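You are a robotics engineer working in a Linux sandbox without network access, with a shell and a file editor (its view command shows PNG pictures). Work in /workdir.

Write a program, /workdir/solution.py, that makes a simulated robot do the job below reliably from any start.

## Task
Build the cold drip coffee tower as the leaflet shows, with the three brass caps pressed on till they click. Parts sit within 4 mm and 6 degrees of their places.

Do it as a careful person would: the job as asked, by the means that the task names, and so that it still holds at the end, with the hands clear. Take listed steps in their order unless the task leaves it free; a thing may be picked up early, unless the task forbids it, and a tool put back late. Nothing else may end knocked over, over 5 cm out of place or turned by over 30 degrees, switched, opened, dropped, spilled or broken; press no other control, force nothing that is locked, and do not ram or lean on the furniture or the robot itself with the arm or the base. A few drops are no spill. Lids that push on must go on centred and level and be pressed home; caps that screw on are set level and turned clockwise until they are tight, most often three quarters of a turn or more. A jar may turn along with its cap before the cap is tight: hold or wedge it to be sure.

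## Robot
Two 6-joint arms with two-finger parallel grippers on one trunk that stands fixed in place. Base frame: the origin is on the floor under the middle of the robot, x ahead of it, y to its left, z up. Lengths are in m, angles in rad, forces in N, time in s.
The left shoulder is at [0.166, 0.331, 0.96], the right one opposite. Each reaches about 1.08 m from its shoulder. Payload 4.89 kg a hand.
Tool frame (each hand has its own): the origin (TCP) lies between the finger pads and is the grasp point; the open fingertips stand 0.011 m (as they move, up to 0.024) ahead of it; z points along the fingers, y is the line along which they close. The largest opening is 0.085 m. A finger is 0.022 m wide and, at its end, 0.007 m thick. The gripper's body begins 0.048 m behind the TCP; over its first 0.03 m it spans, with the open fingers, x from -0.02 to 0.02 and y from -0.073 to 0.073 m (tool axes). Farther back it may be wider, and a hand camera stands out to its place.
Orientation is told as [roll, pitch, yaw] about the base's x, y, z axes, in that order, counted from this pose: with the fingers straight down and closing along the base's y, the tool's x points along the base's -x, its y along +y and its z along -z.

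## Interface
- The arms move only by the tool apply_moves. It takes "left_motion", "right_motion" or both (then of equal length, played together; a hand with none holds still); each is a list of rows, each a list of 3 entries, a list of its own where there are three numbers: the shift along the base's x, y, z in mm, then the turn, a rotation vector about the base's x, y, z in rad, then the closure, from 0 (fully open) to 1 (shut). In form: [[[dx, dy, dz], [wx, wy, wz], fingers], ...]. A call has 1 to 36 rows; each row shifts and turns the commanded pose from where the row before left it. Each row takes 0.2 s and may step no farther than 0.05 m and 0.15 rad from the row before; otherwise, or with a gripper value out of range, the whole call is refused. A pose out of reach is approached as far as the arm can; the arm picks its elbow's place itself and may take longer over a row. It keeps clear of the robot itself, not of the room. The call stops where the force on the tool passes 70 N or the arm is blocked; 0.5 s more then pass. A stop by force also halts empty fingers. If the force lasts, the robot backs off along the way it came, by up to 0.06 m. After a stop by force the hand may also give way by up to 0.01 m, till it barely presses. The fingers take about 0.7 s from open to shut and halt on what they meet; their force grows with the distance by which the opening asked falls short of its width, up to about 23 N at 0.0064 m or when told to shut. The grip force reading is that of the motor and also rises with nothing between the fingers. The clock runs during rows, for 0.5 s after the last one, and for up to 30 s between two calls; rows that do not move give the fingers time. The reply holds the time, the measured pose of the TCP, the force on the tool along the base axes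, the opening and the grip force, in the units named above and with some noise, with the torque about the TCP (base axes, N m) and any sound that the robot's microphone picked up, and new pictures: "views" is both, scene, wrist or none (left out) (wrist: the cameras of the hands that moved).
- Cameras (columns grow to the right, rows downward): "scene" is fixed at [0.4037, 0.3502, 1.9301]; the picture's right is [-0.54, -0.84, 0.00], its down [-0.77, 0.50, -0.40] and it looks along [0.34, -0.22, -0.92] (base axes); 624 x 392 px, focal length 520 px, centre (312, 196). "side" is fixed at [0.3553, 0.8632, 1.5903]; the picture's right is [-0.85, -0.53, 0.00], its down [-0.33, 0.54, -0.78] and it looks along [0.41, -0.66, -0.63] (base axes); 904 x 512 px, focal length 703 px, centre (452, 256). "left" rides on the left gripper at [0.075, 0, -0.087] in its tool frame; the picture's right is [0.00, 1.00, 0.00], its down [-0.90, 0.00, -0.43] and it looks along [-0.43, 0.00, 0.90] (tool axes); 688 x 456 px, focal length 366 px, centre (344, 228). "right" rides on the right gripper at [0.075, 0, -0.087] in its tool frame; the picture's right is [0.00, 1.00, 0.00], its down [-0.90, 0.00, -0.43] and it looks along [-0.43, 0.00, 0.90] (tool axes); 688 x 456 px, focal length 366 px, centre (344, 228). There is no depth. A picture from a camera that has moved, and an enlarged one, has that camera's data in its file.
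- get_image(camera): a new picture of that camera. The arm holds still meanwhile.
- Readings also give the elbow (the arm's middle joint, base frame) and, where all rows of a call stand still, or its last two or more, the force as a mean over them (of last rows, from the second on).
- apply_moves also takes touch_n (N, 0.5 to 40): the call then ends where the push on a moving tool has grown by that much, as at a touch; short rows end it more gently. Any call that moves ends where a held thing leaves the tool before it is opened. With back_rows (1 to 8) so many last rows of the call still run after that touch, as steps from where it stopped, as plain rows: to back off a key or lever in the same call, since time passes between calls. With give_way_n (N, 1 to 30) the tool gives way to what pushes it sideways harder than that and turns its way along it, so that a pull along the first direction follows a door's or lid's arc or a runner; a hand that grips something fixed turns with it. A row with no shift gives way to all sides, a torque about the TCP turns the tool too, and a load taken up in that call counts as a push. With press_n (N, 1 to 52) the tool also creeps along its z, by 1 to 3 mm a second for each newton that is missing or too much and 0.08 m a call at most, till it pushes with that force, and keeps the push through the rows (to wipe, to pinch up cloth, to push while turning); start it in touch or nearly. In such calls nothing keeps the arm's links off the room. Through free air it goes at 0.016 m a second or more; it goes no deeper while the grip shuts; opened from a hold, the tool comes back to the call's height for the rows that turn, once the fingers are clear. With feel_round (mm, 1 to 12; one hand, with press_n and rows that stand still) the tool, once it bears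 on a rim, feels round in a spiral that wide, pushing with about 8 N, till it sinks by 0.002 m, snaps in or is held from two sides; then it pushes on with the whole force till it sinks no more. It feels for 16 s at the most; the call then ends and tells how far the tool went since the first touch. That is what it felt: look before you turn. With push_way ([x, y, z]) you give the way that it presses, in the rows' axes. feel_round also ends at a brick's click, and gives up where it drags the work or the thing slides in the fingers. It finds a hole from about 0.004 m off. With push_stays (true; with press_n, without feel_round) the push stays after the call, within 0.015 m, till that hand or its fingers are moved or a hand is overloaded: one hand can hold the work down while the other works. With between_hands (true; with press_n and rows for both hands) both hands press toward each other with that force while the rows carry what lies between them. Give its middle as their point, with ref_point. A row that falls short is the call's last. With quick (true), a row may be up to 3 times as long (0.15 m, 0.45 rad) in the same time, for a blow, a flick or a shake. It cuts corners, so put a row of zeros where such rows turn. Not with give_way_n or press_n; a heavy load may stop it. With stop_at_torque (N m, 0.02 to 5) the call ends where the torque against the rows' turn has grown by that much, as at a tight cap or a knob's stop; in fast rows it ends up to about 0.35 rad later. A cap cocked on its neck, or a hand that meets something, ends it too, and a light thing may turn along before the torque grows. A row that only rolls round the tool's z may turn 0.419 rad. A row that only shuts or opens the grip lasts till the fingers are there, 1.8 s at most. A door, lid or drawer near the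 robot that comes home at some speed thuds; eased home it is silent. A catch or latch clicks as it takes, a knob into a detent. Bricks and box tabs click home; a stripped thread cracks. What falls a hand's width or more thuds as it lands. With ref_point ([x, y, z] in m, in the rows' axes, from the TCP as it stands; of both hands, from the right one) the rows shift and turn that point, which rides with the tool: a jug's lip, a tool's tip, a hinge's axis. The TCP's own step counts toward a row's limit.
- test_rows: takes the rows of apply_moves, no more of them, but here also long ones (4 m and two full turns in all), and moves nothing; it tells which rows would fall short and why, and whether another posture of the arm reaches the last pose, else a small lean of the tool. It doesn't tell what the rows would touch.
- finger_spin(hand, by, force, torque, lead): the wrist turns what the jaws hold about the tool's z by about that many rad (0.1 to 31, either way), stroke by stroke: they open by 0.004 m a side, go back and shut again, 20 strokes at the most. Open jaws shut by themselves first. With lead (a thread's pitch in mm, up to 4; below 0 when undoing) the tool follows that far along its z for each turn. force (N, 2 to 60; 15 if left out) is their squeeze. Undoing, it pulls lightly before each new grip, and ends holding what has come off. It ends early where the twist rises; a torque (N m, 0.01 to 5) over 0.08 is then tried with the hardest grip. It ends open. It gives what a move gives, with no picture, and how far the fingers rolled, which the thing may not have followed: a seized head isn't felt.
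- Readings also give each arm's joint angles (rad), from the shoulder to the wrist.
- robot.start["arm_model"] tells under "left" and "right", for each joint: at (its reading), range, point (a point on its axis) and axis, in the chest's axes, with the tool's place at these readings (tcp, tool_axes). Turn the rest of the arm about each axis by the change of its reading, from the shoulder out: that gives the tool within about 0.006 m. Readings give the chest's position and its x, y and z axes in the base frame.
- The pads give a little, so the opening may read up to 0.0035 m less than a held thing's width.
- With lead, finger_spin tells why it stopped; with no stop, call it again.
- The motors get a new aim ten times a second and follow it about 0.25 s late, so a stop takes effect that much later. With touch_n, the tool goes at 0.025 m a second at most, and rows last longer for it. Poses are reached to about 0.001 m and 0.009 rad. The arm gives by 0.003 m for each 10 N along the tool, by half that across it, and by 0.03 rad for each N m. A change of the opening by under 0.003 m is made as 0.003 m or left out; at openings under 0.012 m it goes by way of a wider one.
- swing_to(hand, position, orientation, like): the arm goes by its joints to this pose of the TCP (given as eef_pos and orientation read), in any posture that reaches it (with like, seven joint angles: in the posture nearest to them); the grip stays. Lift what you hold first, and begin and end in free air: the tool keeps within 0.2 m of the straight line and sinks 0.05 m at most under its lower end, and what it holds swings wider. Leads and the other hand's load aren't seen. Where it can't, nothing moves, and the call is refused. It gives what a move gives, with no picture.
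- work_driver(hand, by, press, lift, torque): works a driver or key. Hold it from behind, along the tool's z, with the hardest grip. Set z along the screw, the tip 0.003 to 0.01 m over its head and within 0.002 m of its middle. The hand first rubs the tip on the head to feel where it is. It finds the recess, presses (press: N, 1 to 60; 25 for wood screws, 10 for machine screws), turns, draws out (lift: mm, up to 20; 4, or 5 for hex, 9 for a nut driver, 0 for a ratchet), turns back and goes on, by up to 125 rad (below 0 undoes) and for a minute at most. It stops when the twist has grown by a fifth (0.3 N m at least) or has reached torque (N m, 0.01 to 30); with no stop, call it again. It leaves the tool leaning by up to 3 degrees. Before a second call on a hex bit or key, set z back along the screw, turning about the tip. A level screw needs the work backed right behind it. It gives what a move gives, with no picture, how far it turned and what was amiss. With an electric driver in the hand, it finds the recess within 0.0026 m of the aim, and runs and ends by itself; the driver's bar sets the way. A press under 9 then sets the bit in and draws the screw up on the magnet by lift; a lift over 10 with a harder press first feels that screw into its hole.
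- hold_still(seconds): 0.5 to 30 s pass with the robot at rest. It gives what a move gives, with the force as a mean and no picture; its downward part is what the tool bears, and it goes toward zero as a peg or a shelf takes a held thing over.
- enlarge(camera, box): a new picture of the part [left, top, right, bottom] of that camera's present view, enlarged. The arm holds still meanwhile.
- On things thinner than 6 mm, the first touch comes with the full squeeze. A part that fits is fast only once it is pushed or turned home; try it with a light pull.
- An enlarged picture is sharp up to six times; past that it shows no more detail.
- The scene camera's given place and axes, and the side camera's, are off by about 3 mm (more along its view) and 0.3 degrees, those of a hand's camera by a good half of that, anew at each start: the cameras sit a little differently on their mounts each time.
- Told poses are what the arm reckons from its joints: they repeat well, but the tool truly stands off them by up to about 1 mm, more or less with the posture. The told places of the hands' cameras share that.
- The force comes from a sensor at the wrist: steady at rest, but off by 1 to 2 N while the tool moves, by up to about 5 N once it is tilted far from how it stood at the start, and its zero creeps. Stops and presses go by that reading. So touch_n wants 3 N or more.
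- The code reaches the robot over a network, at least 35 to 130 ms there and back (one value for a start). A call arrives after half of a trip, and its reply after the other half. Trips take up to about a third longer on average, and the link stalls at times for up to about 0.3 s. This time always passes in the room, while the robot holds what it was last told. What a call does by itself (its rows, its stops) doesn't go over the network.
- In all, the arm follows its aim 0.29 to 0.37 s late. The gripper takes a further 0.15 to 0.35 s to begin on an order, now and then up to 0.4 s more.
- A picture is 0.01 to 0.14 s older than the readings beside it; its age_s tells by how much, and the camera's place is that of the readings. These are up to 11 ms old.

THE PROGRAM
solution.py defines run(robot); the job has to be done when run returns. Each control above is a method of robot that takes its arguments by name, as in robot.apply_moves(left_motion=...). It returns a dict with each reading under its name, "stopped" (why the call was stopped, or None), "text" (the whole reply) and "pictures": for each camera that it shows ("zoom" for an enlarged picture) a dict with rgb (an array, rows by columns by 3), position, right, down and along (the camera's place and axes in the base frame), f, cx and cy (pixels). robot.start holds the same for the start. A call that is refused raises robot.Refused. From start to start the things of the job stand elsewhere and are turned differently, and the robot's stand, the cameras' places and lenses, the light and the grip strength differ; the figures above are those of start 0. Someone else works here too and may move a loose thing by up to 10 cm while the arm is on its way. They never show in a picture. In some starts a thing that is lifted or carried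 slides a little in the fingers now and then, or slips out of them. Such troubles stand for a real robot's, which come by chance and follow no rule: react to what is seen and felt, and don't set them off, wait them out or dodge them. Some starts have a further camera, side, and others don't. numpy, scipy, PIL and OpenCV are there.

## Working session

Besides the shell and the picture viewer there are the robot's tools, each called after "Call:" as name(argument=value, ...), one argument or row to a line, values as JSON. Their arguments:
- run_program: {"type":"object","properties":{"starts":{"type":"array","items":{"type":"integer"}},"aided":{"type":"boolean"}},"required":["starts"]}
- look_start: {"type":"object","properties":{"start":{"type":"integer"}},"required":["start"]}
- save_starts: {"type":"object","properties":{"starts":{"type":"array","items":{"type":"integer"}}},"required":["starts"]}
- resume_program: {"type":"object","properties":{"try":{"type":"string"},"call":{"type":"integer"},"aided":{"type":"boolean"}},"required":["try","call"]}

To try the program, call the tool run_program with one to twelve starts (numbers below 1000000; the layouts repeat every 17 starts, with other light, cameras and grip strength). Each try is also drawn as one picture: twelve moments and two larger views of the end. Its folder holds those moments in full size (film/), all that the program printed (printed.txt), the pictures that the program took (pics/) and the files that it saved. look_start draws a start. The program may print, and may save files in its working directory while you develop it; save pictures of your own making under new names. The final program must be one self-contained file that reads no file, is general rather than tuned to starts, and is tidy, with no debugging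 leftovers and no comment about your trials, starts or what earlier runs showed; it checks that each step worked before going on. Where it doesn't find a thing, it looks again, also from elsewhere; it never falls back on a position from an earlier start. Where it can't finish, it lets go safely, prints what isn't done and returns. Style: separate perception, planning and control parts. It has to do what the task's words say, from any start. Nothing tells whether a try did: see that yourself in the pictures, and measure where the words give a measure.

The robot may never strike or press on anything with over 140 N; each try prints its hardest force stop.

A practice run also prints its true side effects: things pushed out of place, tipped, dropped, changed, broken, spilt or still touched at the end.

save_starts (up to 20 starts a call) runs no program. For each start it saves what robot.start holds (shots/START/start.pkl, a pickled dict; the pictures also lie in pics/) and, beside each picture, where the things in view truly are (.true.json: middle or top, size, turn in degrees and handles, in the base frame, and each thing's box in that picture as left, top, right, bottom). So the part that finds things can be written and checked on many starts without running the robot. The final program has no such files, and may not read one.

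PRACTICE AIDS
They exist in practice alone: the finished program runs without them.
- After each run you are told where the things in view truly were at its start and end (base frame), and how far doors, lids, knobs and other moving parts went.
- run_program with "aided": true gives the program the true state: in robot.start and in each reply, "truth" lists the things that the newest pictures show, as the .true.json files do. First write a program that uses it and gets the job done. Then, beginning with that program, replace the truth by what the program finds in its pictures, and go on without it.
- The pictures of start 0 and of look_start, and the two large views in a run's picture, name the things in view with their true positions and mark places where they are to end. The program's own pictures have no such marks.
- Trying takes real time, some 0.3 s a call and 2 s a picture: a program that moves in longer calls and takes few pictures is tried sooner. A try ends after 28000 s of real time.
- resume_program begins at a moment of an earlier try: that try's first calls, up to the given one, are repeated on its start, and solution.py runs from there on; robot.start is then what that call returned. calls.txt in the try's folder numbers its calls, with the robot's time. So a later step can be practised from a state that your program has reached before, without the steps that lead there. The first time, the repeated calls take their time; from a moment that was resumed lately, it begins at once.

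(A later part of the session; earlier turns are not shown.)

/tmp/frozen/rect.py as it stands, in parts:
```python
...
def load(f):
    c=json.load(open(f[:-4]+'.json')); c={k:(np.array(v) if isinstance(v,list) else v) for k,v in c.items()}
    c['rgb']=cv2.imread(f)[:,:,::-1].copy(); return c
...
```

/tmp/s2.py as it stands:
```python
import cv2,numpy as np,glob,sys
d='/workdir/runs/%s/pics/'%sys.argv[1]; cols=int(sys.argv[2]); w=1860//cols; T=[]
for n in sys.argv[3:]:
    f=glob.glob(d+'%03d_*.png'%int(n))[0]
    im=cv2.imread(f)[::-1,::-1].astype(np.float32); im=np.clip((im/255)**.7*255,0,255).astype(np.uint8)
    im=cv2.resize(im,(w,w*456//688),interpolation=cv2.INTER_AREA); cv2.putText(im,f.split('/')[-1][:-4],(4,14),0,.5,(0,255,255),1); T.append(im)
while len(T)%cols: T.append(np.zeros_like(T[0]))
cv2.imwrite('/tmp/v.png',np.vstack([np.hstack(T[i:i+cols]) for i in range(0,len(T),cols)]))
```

View /tmp/v.png

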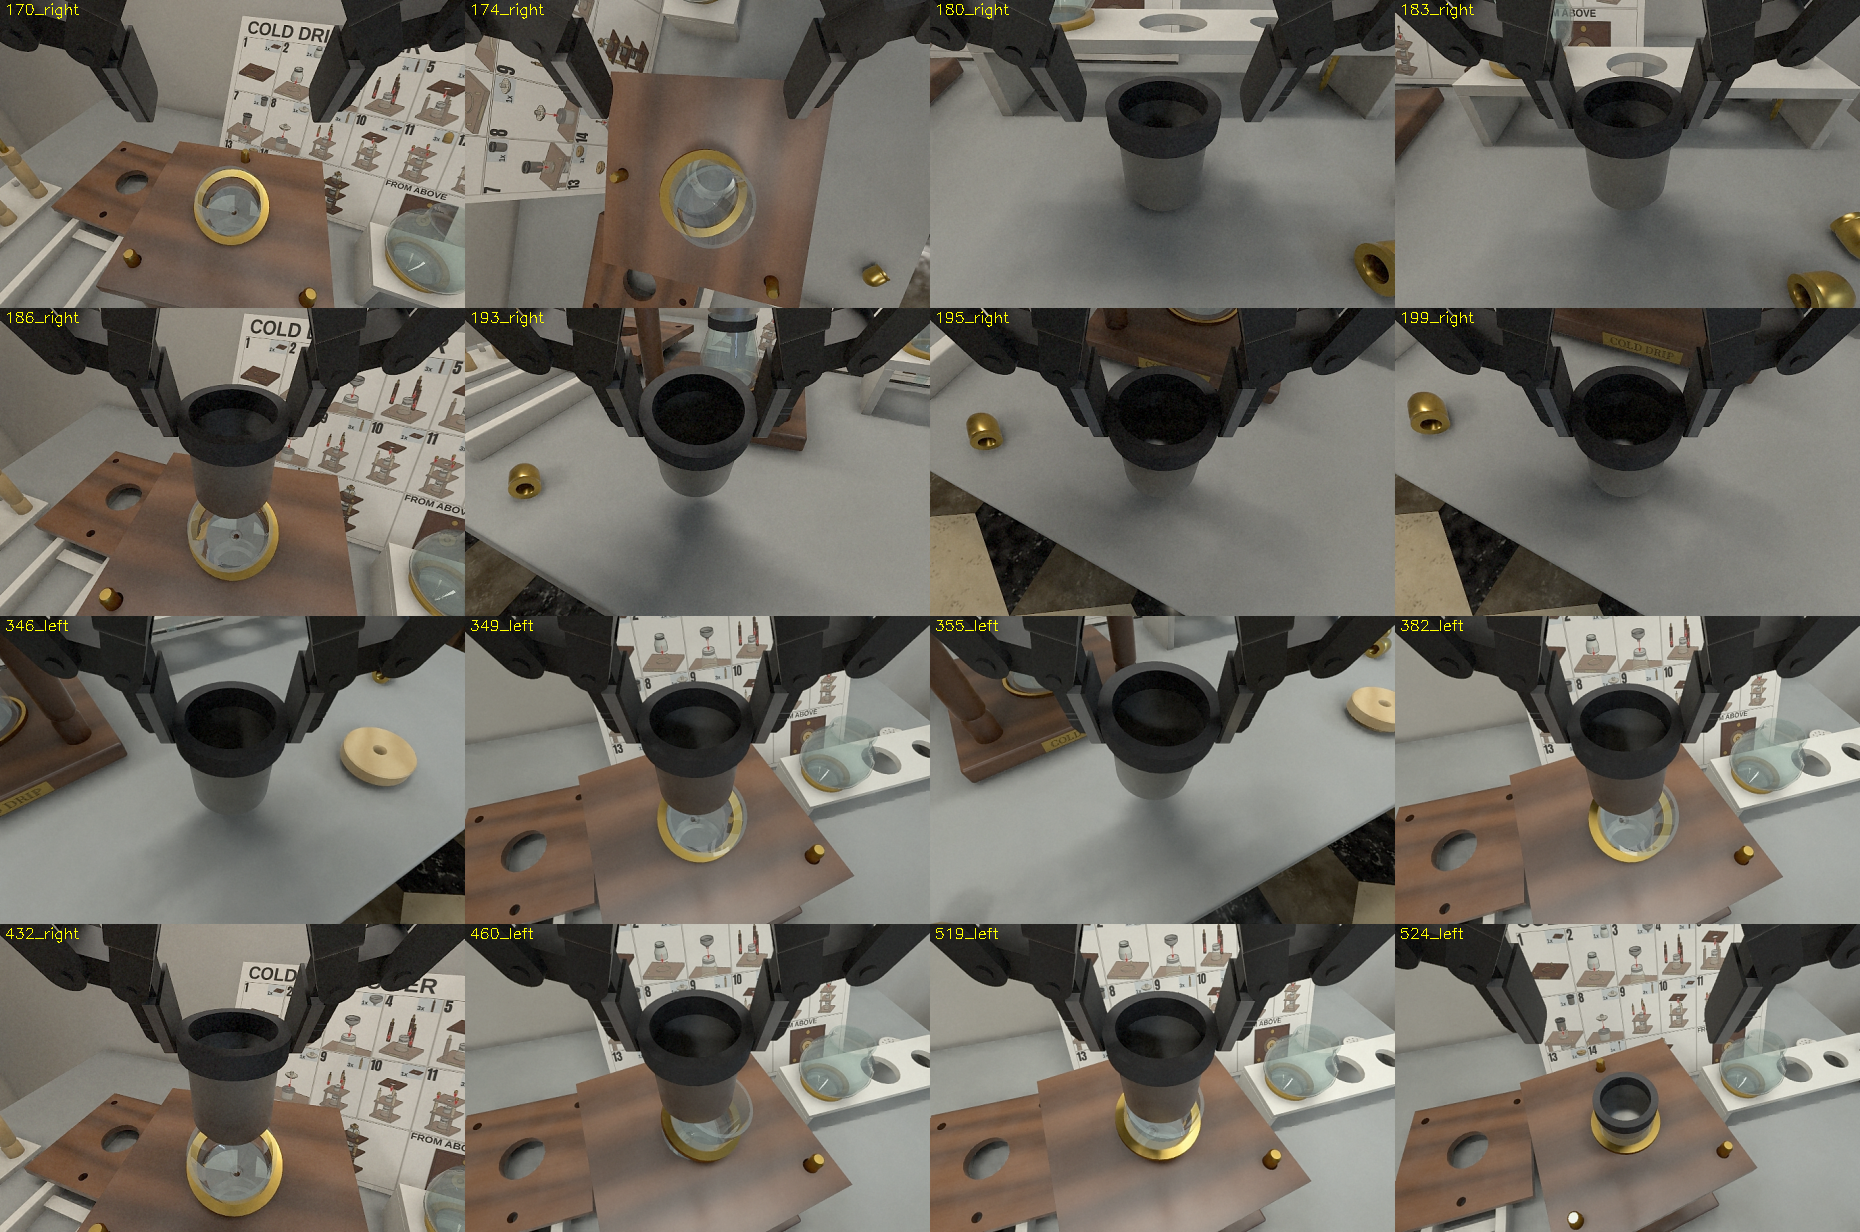

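```bash
cd /workdir && for r in 034_start91 034_start95; do python - $r <<'E'
import numpy as np,json,glob,sys
d='runs/%s/pics/'%sys.argv[1]
fs=sorted(glob.glob(d+'*.png'),key=lambda f:int(f.split('/')[-1].split('_')[0]))
for f in fs:
    if 140<int(f.split('/')[-1][:3])<275:
        j=json.load(open(f[:-4]+'.json')); print(f.split('/')[-1][:-4],*np.round(np.array(j['position'])*1000).astype(int),end=' | ')
print('\n')
E
done; python /tmp/s2.py 035_start107 3 154 158 161 164 170 174; sed -n '/^class Freedom/,/^def fit_bearers/p' src/d_perception.py src/e_finding.py | head -330
```

```text
146_left 603 84 962 | 149_left 756 -42 1118 | 152_left 691 294 963 | 155_left 691 295 862 | 158_left 691 295 898 | 161_left 781 27 1042 | 166_left 781 27 1078 | 171_right 712 -367 967 | 174_right 747 -377 875 | 177_right 747 -377 911 | 180_right 747 -69 1063 | 186_right 711 -77 1109 | 189_right 816 -101 1106 | 193_right 631 -41 937 | 195_right 773 -86 1164 | 199_right 645 -106 1022 | 202_right 717 -82 956 | 205_right 717 -82 998 | 207_right 746 -68 1062 | 213_right 712 -79 1088 | 216_right 636 -280 981 | 219_right 656 -278 883 | 222_right 656 -278 919 | 225_right 758 -65 1107 | 230_right 739 -71 1132 | 233_right 505 -228 925 | 236_right 543 -228 833 | 240_right 543 -228 869 | 242_right 746 -69 1074 | 247_right 712 -78 1133 | 252_left 589 329 904 | 255_left 657 347 833 | 258_left 657 347 869 | 260_left 808 10 1027 | 266_left 740 35 1060 | 268_left 643 379 905 | 271_left 713 378 834 | 274_left 713 378 870 | 

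141_left 758 78 1042 | 147_left 758 79 1094 | 151_left 572 -138 967 | 154_left 601 -164 873 | 157_left 601 -164 909 | 160_left 734 55 1062 | 166_left 700 69 1110 | 171_right 799 -40 1105 | 173_right 713 -192 876 | 178_left 802 105 1148 | 181_left 623 97 1004 | 185_left 700 69 943 | 188_left 700 69 979 | 190_left 733 56 1061 | 196_left 699 68 1086 | 200_right 669 -356 982 | 204_right 690 -360 884 | 207_right 689 -361 919 | 209_right 745 -14 1107 | 215_right 725 -20 1134 | 218_right 543 -339 924 | 221_right 580 -346 832 | 226_right 639 -452 997 | 228_right 726 -264 933 | 233_left 584 -223 924 | 236_left 612 -247 831 | 239_left 613 -247 866 | 241_left 730 56 1074 | 247_left 696 69 1130 | 250_left 590 381 904 | 253_left 659 398 834 | 256_left 659 398 870 | 259_left 788 50 1027 | 264_left 721 70 1062 | 266_left 651 380 906 | 269_left 719 400 834 | 272_left 719 399 870 | 

class Freedom:
    """How a pose may be wrong: twists of one standard deviation about a pivot."""
    twists: np.ndarray
    pivot: np.ndarray

    @classmethod
    def about(cls, pose, shifts, turns=(0, 0, 0)):
        """Shifts (mm) along and turns (degrees) about the axes of a pose."""
        axes, none = pose[:3, :3].T, np.zeros((3, 3))
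        twists = np.block([[axes * np.c_[shifts] * MM, none], [none, axes * np.c_[turns] * DEG]])
        return cls(twists[norm(twists) > 0], pose[:3, 3].copy())

    @classmethod
    def level(cls, pivot, across, up, swing=0.0, lean=0.0):
        """Shifts across and up (mm), a swing about the upright and a lean (degrees)."""
        sizes = np.r_[across * MM, across * MM, up * MM, lean * DEG, lean * DEG, swing * DEG]
        twists = np.diag(sizes)[[0, 1, 5, 2, 3, 4]]
        return cls(twists[norm(twists) > 0], np.array(pivot))

    def motions(self, points):
        return self.twists[:, :3] + np.cross(self.twists[:, 3:], (points - self.pivot)[:, None])

    def apply(self, pose, amounts):
        return twisted(pose, amounts @ self.twists, self.pivot)


@dataclass
class Fit:
    """A motion that brings some things onto their picture, and the share of their edges that bear it out."""
    motion: np.ndarray
    support: float = 0.0
    seen: float = 0.0


class EdgeFitter:
    """Finds the common motion that lays some things' edges on the edges in some views.

    Without being moved, the things may seem wider by about `swell`, and higher by about `rise`;
    boards, whose size shows their height well, by six times that.
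    With `shared`, edge points that fall together in the picture share one weight.
    """

    def __init__(self, parts, views, others=(), swell=0.3 * MM, rise=0.4 * MM, shared=False):
        self.parts, self.views, self.others, self.swell, self.shared = parts, views, list(others), swell, shared
        self.rise = rise * (6 if any(part.kind.startswith(("base", "plate")) for part in parts) else 1)

    def edges(self, motion):
        """For each view, the edge points that it sees after the motion, with their directions and weights."""
        moved, result = [part.moved(motion) for part in self.parts], []
        for view in self.views:
            outlines = []
            for part, there in zip(self.parts, moved):
                points, tangents, outward, weights = part.shape.outline(carry(inverse(there.pose), view.eye))
                directions = np.stack([tangents, outward], 1) @ there.pose[:3, :3].T
                outlines.append((carry(part.pose, points), directions, weights))
            points, directions, weights = (np.concatenate(column) for column in zip(*outlines))
            seen = view.sees(carry(motion, points), self.others + moved)
            if seen.sum() >= 8:
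                crowds = view.crowds(carry(motion, points[seen])) if self.shared else 1
                result.append((view, points[seen], directions[seen], weights[seen] / crowds))
        return result

    @staticmethod
    def in_picture(view, points, directions):
        along = unit(view.pixel_motion(points, directions[:, :1])[:, 0])
        return *view.project(points), along[:, ::-1] * [1, -1]

    def search(self, start, freedom, amounts, detail):
        """The best score of the edges at any row of amounts, and that row."""
        scores, total = np.zeros(len(amounts)), 1e-9
        for view, points, directions, weights in self.edges(start):
            points = carry(start, points)
            pixels, depth, normals = self.in_picture(view, points, directions)
            moved = pixels[:, None] + amounts @ view.pixel_motion(points, freedom.motions(points))
            across, along = view.contrast(moved, normals, detail * view.focal / np.median(depth))
            scores += weights @ (np.maximum(across - 3 * along, 0) / (across + along + (2 * FAINT_EDGE) ** 2))
            total += weights.sum()
        best = np.argmax(scores / total - 0.004 * np.sum(amounts ** 2, 1))
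        return scores[best] / (total + 20), amounts[best]

    def measure(self, view, points, directions, reach):
        """The offsets (m) from model edges to the picture's nearest edges, and how clear those are."""
        pixels, depth, normals = self.in_picture(view, points, directions)
        scale = view.focal / np.median(depth)
        detail = max(reach * scale / 4, 1.0)
        spread = max(reach * scale, 2.0)
        offsets = np.linspace(-1.5, 1.5, 19) * spread
        across, along = view.contrast(pixels[:, None] + normals[:, None] * offsets[:, None], normals, detail)
        strength = np.sqrt(np.maximum(across, 0))
        clear = np.maximum(across - 2 * along, 0) / (across + along + FAINT_EDGE ** 2)
        peak = (strength[:, 1:-1] >= strength[:, :-2]) & (strength[:, 1:-1] > strength[:, 2:])
        merit = peak * (clear * strength ** 0.25)[:, 1:-1] * np.exp(-(offsets[1:-1] / spread) ** 2)
        rows, best = np.arange(len(points)), merit.argmax(1) + 1
        before, top, after = (strength[rows, best + k] for k in (-1, 0, 1))
        fine = np.clip(0.5 * (after - before) / np.maximum(2 * top - before - after, 1e-9), -1, 1)
        offset = (offsets[best] + fine * (offsets[1] - offsets[0])) * depth / view.focal
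        return normals * (depth / view.focal)[:, None], offset, clear[rows, best] * peak.any(1), spread / scale

    def refine(self, start, freedom, amounts, reaches):
        fit, amounts = Fit(freedom.apply(start, amounts)), np.r_[amounts, 0, 0]
        for reach in reaches:
            edges = self.edges(fit.motion)
            for _ in range(3):
                matrix, pull, found, total = np.eye(len(amounts)), -amounts, 0.0, 0.0
                for view, points, directions, weights in edges:
                    points = carry(fit.motion, points)
                    seeming = np.stack([self.swell * directions[:, 1], self.rise * Z + 0 * points], 1)
                    shown = points + amounts[-2:] @ seeming
                    normals, offset, clear, spread = self.measure(view, shown, directions, reach)
                    motions = np.concatenate([freedom.motions(points), seeming], 1)
                    slopes = np.einsum("nkj,nj->nk", view.pixel_motion(points, motions), normals)
                    near = 1 / (1 + (2.5 * offset / spread) ** 2)
                    noise = np.hypot(0.15 * MM, spread / 4) ** 2 * max(len(points) / 12, 1)
                    weighted = slopes.T * (weights * clear * near / noise)
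                    matrix, pull = matrix + weighted @ slopes, pull + weighted @ offset
                    found += weights @ (np.minimum(clear / 0.4, 1) * (np.abs(offset) < 0.6 * spread))
                    total += weights.sum()
                amounts = amounts + np.linalg.solve(matrix, pull)
                fit = Fit(freedom.apply(start, amounts[:-2]), found / max(total, 1), total)
        return fit

    def trials(self, freedom, searched, step):
        """Rows of amounts along the first few twists, in steps of this size."""
        lever = np.r_[1, 1, 1, [0.7 * max(part.shape.radius for part in self.parts)] * 3]
        return grid(*[steps(2.5, min(step / size, 2.5)) if k < searched else [0.0]
                      for k, size in enumerate(norm(freedom.twists * lever))])

    def fit(self, freedom, searched=2, step=1.0 * MM, start=np.eye(4)):
        """Searches along the first few twists, then refines all of them."""
        _, amounts = self.search(start, freedom, self.trials(freedom, searched, step), step)
        return self.refine(start, freedom, amounts, [1.5 * step, 0.9 * MM, 0.5 * MM])


class PadEdges:
    """The straight edges of the open finger pads, as the hand's camera sees them."""

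    LINES = [((11.5, 43.7, -25), (11.5, 43.7, 5)), ((11.5, 48.8, -25), (11.5, 48.8, 5)),
             ((-10.5, 42.6, -20), (-10.5, 42.6, 5)), ((-5.5, 42.6, 11), (6.5, 42.6, 11)),
             ((11.5, 44, 7.2), (11.5, 48.4, 7.2)), ((11.5, 44, -26.4), (11.5, 48.4, -26.4))]
    at, colour, trust = np.zeros(3), "glass", 1.0
    hull = corners = np.array([[-11, -50, -27], [11, 50, 11]]) * MM

    def edges(self, eye):
        for (start, end), side in itertools.product(self.LINES, (1, -1)):
            start, end = (np.array(point) * [1, side, 1] * MM for point in (start, end))
            for share in (0, 1 / 3, 2 / 3):
                yield line_edge(start + share * (end - start), start + (share + 1 / 3) * (end - start))


SHAPES["pads"] = Shape(PadEdges())


def calibrate_mount(views):
    """Where a hand's camera truly sits in the tool frame, from its views of the open fingers."""
    views = [View(view.picture, CAMERA_MOUNT) for view in views]
    freedom = Freedom.about(CAMERA_MOUNT, (2, 2, 2.5), (0.15, 0.15, 0.15))
    fit = EdgeFitter([Thing("pads", np.eye(4))], views, swell=0, rise=0).fit(freedom, searched=3, step=0.6 * MM)
    return inverse(fit.motion) @ CAMERA_MOUNT if fit.support > 0.4 else CAMERA_MOUNT




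# ============================================================================
# Perception: finding the kit, and measuring parts at rest, in the hand and in the tower
# ============================================================================

def table_grey(views, height):
    """The tint of the bare table in the views of one camera."""
    places, samples = grid(np.arange(0.62, 1.1, 0.015), np.arange(-0.45, 0.55, 0.015), [height]), []
    for view in views:
        samples.append(view.at(view.tints(), places[view.sees(places, [])]))
    samples = np.vstack(samples)
    warmth = samples[:, 1] + samples[:, 2]
    grey = np.median(samples[warmth < np.median(warmth)], 0)
    for _ in range(3):
        grey = np.median(samples[norm((samples - grey) / [0.4, 0.06, 0.06]) < 1], 0)
    return grey


@cache
def colour_samples(kind, lean=0):
    """For each colour of a thing at rest on a level at the origin, points that have this colour."""
    samples = {}
    for solid in SHAPES[kind].solids:
        if solid.colour:
            samples.setdefault(solid.colour, []).append(solid.samples(rest_pose(kind, lean)))
    return {colour: np.vstack(points) for colour, points in samples.items()}


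def body_points(thing):
    """For each colour of a thing, points in the room that have this colour."""
    pose = thing.pose @ inverse(rest_pose(thing.kind))
    return {colour: carry(pose, points) for colour, points in colour_samples(thing.kind).items()}


def all_points(things):
    return np.vstack([points for thing in things for points in body_points(thing).values()])


def colour_match(thing, views, others):
    """How well the views show a thing's colours where it is thought to be."""
    matches = []
    for colour, points in body_points(thing).items():
        shares = np.concatenate([view.at(view.share(colour), points[view.sees(points, others)]) for view in views])
        matches.append((shares.sum() + 0.5) / (len(shares) + 1))
    return np.prod(matches) ** (1 / len(matches))


class Evidence:
    """What some views show over the table, level by level, apart from the things already known."""

    CORNER, CELL, CELLS, RIM = np.array([0.59, -0.69]), 3 * MM, (190, 460), 100

    def __init__(self, views, known):
        self.views, self.masks, self.levels = views, [view.uncovered(known) for view in views], {}

    def level(self, colour, height):
        """Maps of how many views show the colour at this height, and of how many see there at all."""
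        key = colour, round(height / MM)
        if key not in self.levels:
            size, total = np.add(self.CELLS, 2 * self.RIM), 0
            corner = np.r_[self.CORNER - self.RIM * self.CELL, height]
            for view, mask in zip(self.views, self.masks):
                lens = np.array([[view.focal, 0, view.centre[0] - 0.5], [0, view.focal, view.centre[1] - 0.5], Z])
                warp = lens @ view.camera[:3, :3].T @ np.c_[Y * self.CELL, X * self.CELL, corner - view.eye]
                image = np.dstack([view.share(colour) * mask, mask]).astype(np.float32)
                ahead = np.add.outer(warp[2, 1] * np.arange(size[0]), warp[2, 0] * np.arange(size[1])) > -warp[2, 2]
                total = total + ahead[..., None] * cv2.warpPerspective(
                    image, warp, tuple(size[::-1]), flags=cv2.INTER_LINEAR | cv2.WARP_INVERSE_MAP)
            self.levels[key] = total
        return self.levels[key]

    def share(self, colour, points, stride=1, prior=0.0):
        """The colour's share among the points, with their origin at each cell in turn."""
        total = 0
        for x, y, z in points:
            row, column = self.RIM + round(x / self.CELL), self.RIM + round(y / self.CELL)
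            total = total + self.level(colour, z)[row:row + self.CELLS[0]:stride, column:column + self.CELLS[1]:stride]
        doubt = 0.3 * len(points)
        return (total[..., 0] + prior * doubt) / (total[..., 1] + doubt)

    def distinct(self, kind, pose, floor, stride):
        """How clearly a thing so posed would stand out: a board from its plane, others from the floor."""
        solid = SHAPES[kind].solids[0]
        if isinstance(solid, Block):
            return 1 - self.share(solid.colour, carry(pose, solid.border(9 * MM)), stride, prior=0.5)
        hull, ways = carry(pose, SHAPES[kind].hull), circle(1, 0, 16)
        around = hull[np.argmax(ways @ hull.T, 1)] + 12 * MM * ways
        around[:, 2] = hull[:, 2].min()
        return self.share(floor, around, stride, prior=0.5)

    def candidates(self, kind, lean, height, floor, count, square=False):
        """The likeliest poses of a thing that rests at this lean on a level."""
        samples, radius = colour_samples(kind, lean), SHAPES[kind].radius
        stride = 2 if radius > 0.07 and (lean % 180 or kind in YAW_PERIODS) else 1
        period = 0 if square else YAW_PERIODS.get(kind, 2 * np.pi if lean % 180 else 0)
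        yaws = np.linspace(0, period, int(period * radius / (4 * MM * stride)) + 1, endpoint=False)
        best, best_yaw = 0, 0
        for yaw in yaws:
            pose = upright(Z * height, yaw)
            inside = np.prod([self.share(colour, carry(pose, points), stride) for colour, points in samples.items()], 0)
            distinct = self.distinct(kind, pose @ rest_pose(kind, lean), floor, stride)
            scores = inside ** (1 / len(samples)) * (0.15 + 0.85 * distinct)
            best, best_yaw = np.maximum(best, scores), np.where(scores > best, yaw, best_yaw)
        peaks = np.argwhere((best == ndimage.maximum_filter(best, 7)) & (best > max(0.5 * best.max(), 0.12)))
        peaks = sorted(map(tuple, peaks), key=lambda peak: -best[peak])[:count]
        return [upright(np.r_[self.CORNER + np.multiply(peak, stride * self.CELL), height], best_yaw[peak])
                @ rest_pose(kind, lean) for peak in peaks]


def closest_views(thing, views, others, count):
    """The views that show the thing largest and most whole."""
    points = all_points([thing])
    merits = [view.sees(points, others).mean() / view.pixel_size(thing.middle) for view in views]
    return [views[k] for k in np.argsort(merits)[::-1][:count] if merits[k] > 0.6 * max(merits)]


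@dataclass
class Sighting:
    """A thing as some views show it: how well its edges, its colours and its silhouette agree with them."""
    thing: Thing
    support: float
    colour: float
    overlap: float
    ambiguous: bool

    @property
    def merit(self):
        """From 1 up, the thing is surely there."""
        sure = {"cap": 0.35, "globe": 0.2, "glass rack": 0.36, "chamber": 0.38, "leaflet": 0.27}
        return self.support * np.sqrt(self.colour) / sure.get(self.thing.kind, 0.42)

    @property
    def rank(self):
        """Tells the best of several sightings of one kind."""
        return self.merit * self.overlap ** 3


def resting(thing, across):
    """How a thing at rest may be off: so far across (mm), and a little in height and lean unless it lies squarely."""
    square = thing.kind in FIXTURES or lean_of(thing.pose) < 1 * DEG
    loose = not square and not is_lying_cap(thing)
    swing = min(across * MM / thing.shape.radius / DEG, 10) if not square or thing.kind in YAW_PERIODS else 0
    return Freedom.level(thing.middle, across, 0.2 * across * loose, swing, 0.4 * across * loose)


def is_lying_cap(thing):
    return thing.kind == "cap" and abs(lean_of(thing.pose) - np.pi / 2) < 1 * DEG


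class Patch:
    """The part of a view about a round thing, with each pixel's share of the thing's colours."""

    SIZE = 128

    def __init__(self, view, thing, others, reach):
        self.view, self.scale = view, view.pixel_size(thing.middle) * self.SIZE / 2.3 / (thing.shape.radius + reach)
        self.corner = view.project(thing.middle)[0] - self.SIZE / 2 / self.scale
        share = np.max([view.share(solid.colour) for solid in thing.shape.solids], 0)
        warp = np.c_[np.eye(2) * self.scale, (0.5 - self.corner) * self.scale - 0.5]
        self.share, self.shown = (cv2.warpAffine(image.astype(np.float32), warp, (self.SIZE,) * 2)
                                  for image in (share, view.uncovered(others, thing.bottom)))

    def pixels(self, points):
        return (self.view.project(points)[0] - self.corner) * self.scale

    def silhouette(self, thing):
        mask = np.zeros_like(self.share)
        for solid in thing.shape.solids:
            rings = np.round(8 * self.pixels(carry(thing.pose, solid.hull)) - 4).astype(np.int32).reshape(-1, 16, 2)
```

View /tmp/v.png

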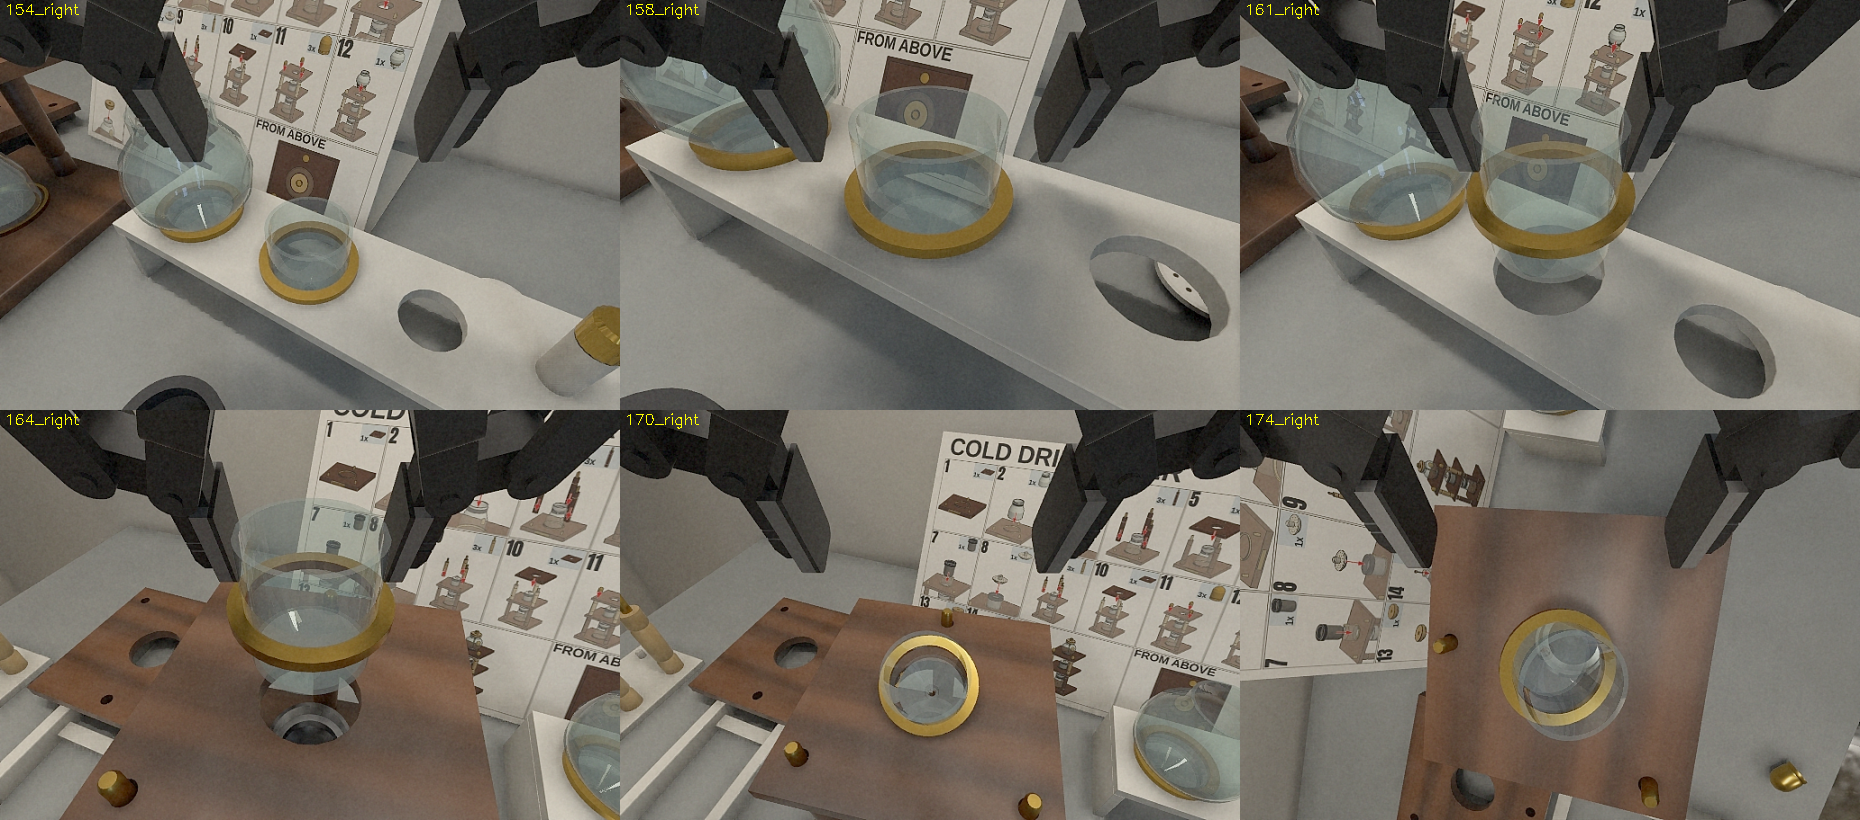

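```bash
cd /workdir && for f in runs/02[378]*/log.txt runs/03[23]*/log.txt; do echo "$(echo $f | cut -d/ -f2): $(awk '/^STEP chamber/{p=1} /^STEP sieve/{p=0} p' $f | grep -E "plan|lowered|verify|!!|touch_n.: (5|10)" | sed -E 's/ +verify ([a-z0-9]+) ([a-z]+) .*d (\[[^]]*\]).*sup ([0-9.]+).*/V\4\3/; s/ +plan chamber \[[^]]*\] //; s/ +lowered to /L/; s/lateral//; s/ +#[0-9]+ t=[0-9]+ .*\| *([a-z]*).* F (\[[^]]*\]).*/\1 F\2/' | tr -s ' ' | tr '\n' ';' | cut -c1-260)"; done; grep -n '"plate": Shape' -A2 src/b_shapes.py; grep -n '"globe": Shape' -A4 src/b_shapes.py
```

```text
023_start17: l22/h81/1.8;stopped F[0.6, -1.4, 1.6];L0.2 [-0.5 -0.1];V0.74[-0.6 -0.5 0. ];
023_start18: r30/h81/1.9;stopped F[1.1, -0.7, 1.3];L-0.4 [0.1 0.2];V0.80[-0.2 -0.5 0. ];
023_start19: r22/h81/1.8; !! #126 the right hand didn't arrive (stopped in row 6 (right hand): the held thing left the tool; the commanded pose is now the measured one);V0.58[-0.1 0. 0. ];l76/h70/5.6;stopped F[0.7, -1.3, 0.2];L-0.6 [ 0.1 -0.3];V0.58[ 0.1 -0.2 0. ];
023_start20: r22/h81/1.8;stopped F[-0.1, -1.5, -1.0];L22.8 [ 0.3 -0. ];stopped F[0.7, -0.7, 0.5];L0.7 [-0.5 0.2];V0.77[-0.1 0.6 0. ];
023_start21: r22/h81/1.9;stopped F[0.4, 0.7, 0.6];L0.0 [0.2 0.1];V0.76[ 0.5 -0. 0. ];
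023_start22: r22/h81/1.9;stopped F[-1.9, -1.6, -0.2];L0.1 [-0.1 0.3];V0.77[-0.1 0.2 0. ];
023_start23: r22/h81/1.8;stopped F[1.4, 0.0, 1.5];L0.1 [ 0.6 -0.9];V0.78[ 0.1 -0.5 0. ];
023_start24: r38/h80/2.0;stopped F[-0.7, 2.1, 1.5];L-0.0 [ 0.5 -0.3];V0.70[ 0. -0.6 0. ];
023_start25: r22/h81/1.9;stopped F[0.1, -0.6, 1.0];L0.0 [-0.1 0.5];V0.74[-0.6 0.6 0. ];
023_start26: r38/h80/2.4;stopped F[0.1, 0.6, 2.7];L-0.2 [-0.3 0.3];V0.77[-0.2 0.2 0. ];
023_start27: l22/h81/1.8;stopped F[1.0, -0.1, 1.5];L0.0 [ 0.5 -0.2];V0.74[ 0.3 -0.5 0. ];
023_start28: l22/h81/1.8;stopped F[0.2, 0.9, -0.8];L-0.1 [0.5 0.1];V0.76[0.7 0.3 0. ];
027_start37: r22/h81/1.8;stopped F[1.1, -0.2, 1.6];L-0.0 [-0.8 0.2];V0.78[-0.9 -0.1 0. ];
027_start38: r22/h81/1.9;stopped F[1.5, 0.3, 2.6];L0.3 [ 0.6 -0.3];V0.74[ 0.5 -0.2 0. ];
027_start39: r22/h81/1.9;stopped F[0.7, 1.7, 0.3];L0.1 [ 0. -0.1];V0.77[0.1 0.1 0. ];
027_start40: r22/h81/1.8;stopped F[0.2, 0.6, 0.8];L0.1 [0.6 0.1];V0.79[0.8 0.1 0. ];
027_start41: r38/h80/2.0;stopped F[1.6, -1.0, 4.0];L-0.2 [0.5 0.2];V0.72[0.2 0.3 0. ];
027_start42: r22/h81/1.9;stopped F[1.1, 0.2, 1.3];L0.2 [ 0.1 -0.5];V0.72[-0.3 -0.3 0. ];
027_start43: r38/h80/2.4;stopped F[-0.6, 1.5, 2.3];L0.2 [0.3 0.2];V0.76[ 0.3 -0.3 0. ];
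027_start44: l22/h81/1.8;stopped F[0.1, -0.3, 1.2];L0.4 [-0.6 0.6];V0.63[-0.1 0.7 0. ];
027_start45: 
027_start46: r22/h81/1.9;stopped F[0.8, 2.2, 0.6];L0.3 [0.4 0.4];V0.69[0.4 0.1 0. ];
027_start47: r22/h81/1.8;stopped F[0.4, 0.2, 0.8];L-0.1 [-0.9 0.6];V0.75[-1.3 0.3 0. ];
027_start48: r22/h81/1.9;stopped F[-1.1, 0.1, 1.0];L23.8 [ 0.2 -0.3];stopped F[-0.6, 0.1, 1.1];L10.4 [-0.6 0.2];V0.41[0.8 0.4 0. ];V0.38[-1.9 0.2 0. ];
028_start49: r30/h81/2.0;stopped F[1.8, 1.2, 1.1];L0.1 [ 0.3 -0.5];V0.82[-0.2 0.1 0. ];
028_start50: r22/h81/1.8;stopped F[0.2, 0.5, 0.5];L0.1 [-0.1 -0. ];V0.78[ 0.1 -0.2 0. ];
028_start51: l22/h81/1.8;stopped F[-1.2, -2.5, 0.3];L23.9 [0.2 0.7];stopped F[-1.4, -1.3, -0.3];L-0.5 [-1. 0.4];V0.67[-0.2 -0. 0. ];
028_start52: r30/h81/1.9;stopped F[0.9, 0.3, -0.3];L-0.2 [0.3 0.1];V0.78[0.4 0.2 0. ];
028_start53: r22/h81/1.8;stopped F[0.5, -0.3, 1.1];L-0.1 [0.2 0.2];V0.75[ 0.3 -0. 0. ];
028_start54: r22/h81/1.8;stopped F[1.1, -0.1, 0.6];L-0.0 [ 0.6 -0.1];V0.78[0.6 0.2 0. ];
028_start55: r22/h81/1.9;stopped F[-1.1, -0.2, 1.5];L0.0 [ 0.4 -0.2];V0.75[-0.1 -0.5 0. ];
028_start56: r22/h81/1.9;stopped F[0.3, 0.4, 0.4];L-0.2 [ 0.6 -0.8];V0.78[ 0.5 -0.7 0. ];
028_start57: r22/h81/1.8;stopped F[-1.2, 1.3, 1.1];L0.0 [-0.4 0.2];V0.73[-0.2 0.2 0. ];
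028_start58: r38/h80/2.0;stopped F[1.1, -0.5, 0.7];L0.2 [-0. -0.3];V0.76[-0.1 -0.6 0. ];
028_start59: r22/h81/1.9;stopped F[1.2, 1.0, 1.0];L0.2 [ 0.1 -0. ];V0.78[-0.1 -0.3 0. ];
028_start60: r38/h80/2.4;stopped F[-0.2, -0.6, 1.3];L-0.3 [ 0.6 -0.7];V0.74[ 0.1 -0.5 0. ];
032_start61: l22/h81/1.8;stopped F[-0.6, 0.6, -0.2];L23.5 [ 0.1 -0.2];stopped F[-0.8, 0.8, 0.5];L-0.3 [ 0.2 -0.3];V0.68[0.7 0.1 0. ];
032_start62: l22/h81/1.8;stopped F[0.5, 0.9, 1.3];L-0.1 [0.3 0.1];V0.77[0.6 0.3 0. ];
032_start63: r22/h81/1.9;stopped F[-0.3, -0.2, 0.0];L0.0 [ 0.6 -0.7];V0.77[ 0.8 -0.3 0. ];
032_start64: r22/h81/1.8;stopped F[1.3, 0.3, 1.6];L23.7 [0.5 0.1];stopped F[0.7, 0.3, 2.0];L-0.2 [ 0. -0.4];V0.75[ 0. -0.4 0. ];
032_start65: r22/h81/1.9;stopped F[-0.6, 0.9, -0.6];L0.2 [ 0.3 -0.7];V0.73[ 0.4 -0.5 0. ];
032_start66: r30/h81/2.0;stopped F[-0.1, 0.1, 1.8];L-0.0 [ 0.4 -0.3];V0.80[ 0.5 -0.2 0. ];
032_start67: r22/h81/1.8;stopped F[1.0, 1.0, 2.5];L-0.0 [0.2 0.4];V0.79[0.7 0.1 0. ];
032_start68: l22/h81/1.8;stopped F[-0.3, -0.2, 0.2];L0.3 [-0.1 0.4];V0.68[0.3 0.6 0. ];
032_start69: r30/h81/1.9;stopped F[0.4, 1.1, 0.5];L0.1 [0.1 0. ];V0.79[ 0.3 -0.2 0. ];
032_start70: r22/h81/1.8;stopped F[-0.2, -0.8, -0.1];L0.0 [ 0.7 -0.2];V0.68[ 0.5 -0.5 0. ];
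032_start71: r22/h81/1.8;stopped F[-0.8, 0.5, -1.2];L0.1 [-0.2 -0.3];V0.77[-0.4 -0.3 0. ];
032_start72: r22/h81/1.9;stopped F[0.8, 0.2, 0.9];L-0.3 [-0.5 0.8];V0.80[-1. 0.3 0. ];
033_start73: r22/h81/1.9;stopped F[0.5, -1.9, 1.4];L-0.2 [0.4 0.3];V0.77[ 0.5 -0. 0. ];
033_start74: r22/h81/1.8;stopped F[1.0, 0.1, 2.4];L0.3 [-0. -0.1];V0.77[0.2 0.4 0. ];
033_start75: r38/h80/2.0;stopped F[0.3, -0.6, -0.7];L0.4 [-0.3 -0.1];V0.77[-0.2 0.1 0. ];
033_start76: r22/h81/1.9;stopped F[-1.1, 0.5, 0.8];L0.0 [-0.5 -0.3];V0.73[0.2 0. 0. ];
033_start77: r38/h80/2.4;stopped F[0.1, 0.5, 0.8];L0.0 [-0.2 0.1];V0.79[-0.3 0. 0. ];
033_start78: l22/h81/1.8;stopped F[-0.4, 1.3, -1.0];L23.8 [0.2 0.4];stopped F[-0.2, 2.1, -1.0];L0.2 [-0.1 0.2];V0.78[-0.2 0.2 0. ];
033_start79: l22/h81/1.8;stopped F[1.4, -0.6, 0.8];L23.5 [ 0. -0.];stopped F[1.4, -0.3, 0.9];L12.4 [0. 0.2];V0.39[ 0.4 -0.4 0. ];V0.34[-3.3 2.8 0. ];
033_start80: r22/h81/1.9;stopped F[0.9, 0.4, 1.4];L0.1 [0.3 0.5];V0.77[0.4 0.5 0. ];
033_start81: r22/h81/1.8;stopped F[1.2, -0.7, 0.1];L0.0 [-0. 0.6];V0.74[-0.2 0.7 0. ];
033_start82: r22/h81/1.9;stopped F[0.9, -1.4, 1.3];L0.4 [-0. -0.4];V0.80[ 0.2 -0.4 0. ];
033_start83: r30/h81/2.0;stopped F[0.5, 0.8, 0.3];L-0.1 [-0.3 -0.3];V0.82[-0.3 -0.6 0. ];
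033_start84: r22/h81/1.8;stopped F[0.2, -0.2, 0.1];L0.0 [ 0.4 -0.3];V0.74[0.5 0. 0. ];
188:    "plate": Shape(Block("walnut", (180, 180, 12), holes=[(0, 0, 28.7)] + [(x, y, 6) for x, y in PINS])),
189-    "long post": post("walnut", 135),
190-    "short post": post("beech", 105),
203:    "globe": Shape(glass([(3, 0), (5, 0), (6, 9), (27, 21), (27, 40), (42.5, 57), (46, 75), (41, 93), (26.8, 109),
204-                          (26.8, 122), (24.5, 122), (24.5, 108), (39, 92), (44, 75), (40.5, 58), (25, 41),
205-                          (25, 22), (3, 10)]), band("brass", 27, 34, 34, 39)),
206-    "stopper": Shape(Lathe("beech", [(4, 0), (21.5, 0), (23.6, 2.5), (23.6, 7), (29, 7), (29, 18), (28, 19),
207-                                     (5.8, 19), (4, 16)])),
```

```bash
cd /workdir && python /tmp/s2.py 034_start91 3 177 180 186 189 207 213; cp /tmp/v.png /tmp/v1.png;  python /tmp/s2.py 034_start95 3 157 160 166 171 190 196; python -c "
import cv2,numpy as np
cv2.imwrite('/tmp/v.png',np.vstack([cv2.imread('/tmp/v1.png'),cv2.imread('/tmp/v.png')]))"; awk '$1>=125 && $1<=150' runs/035_start107/calls.txt | awk '{printf "%s:%s ",$1,$2}'
```

```text
125:313.7 126:315.1 127:319.4 128:320.3 129:322.6 130:324.6 131:325.5 132:332.1 133:333.0 134:334.7 135:338.8 136:340.3 137:341.6 138:344.2 139:345.1 140:346.6 141:350.8 142:351.7 143:353.1 144:356.8 145:357.7 146:359.1 147:363.6 148:364.5 149:366.8 150:368.5 
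```

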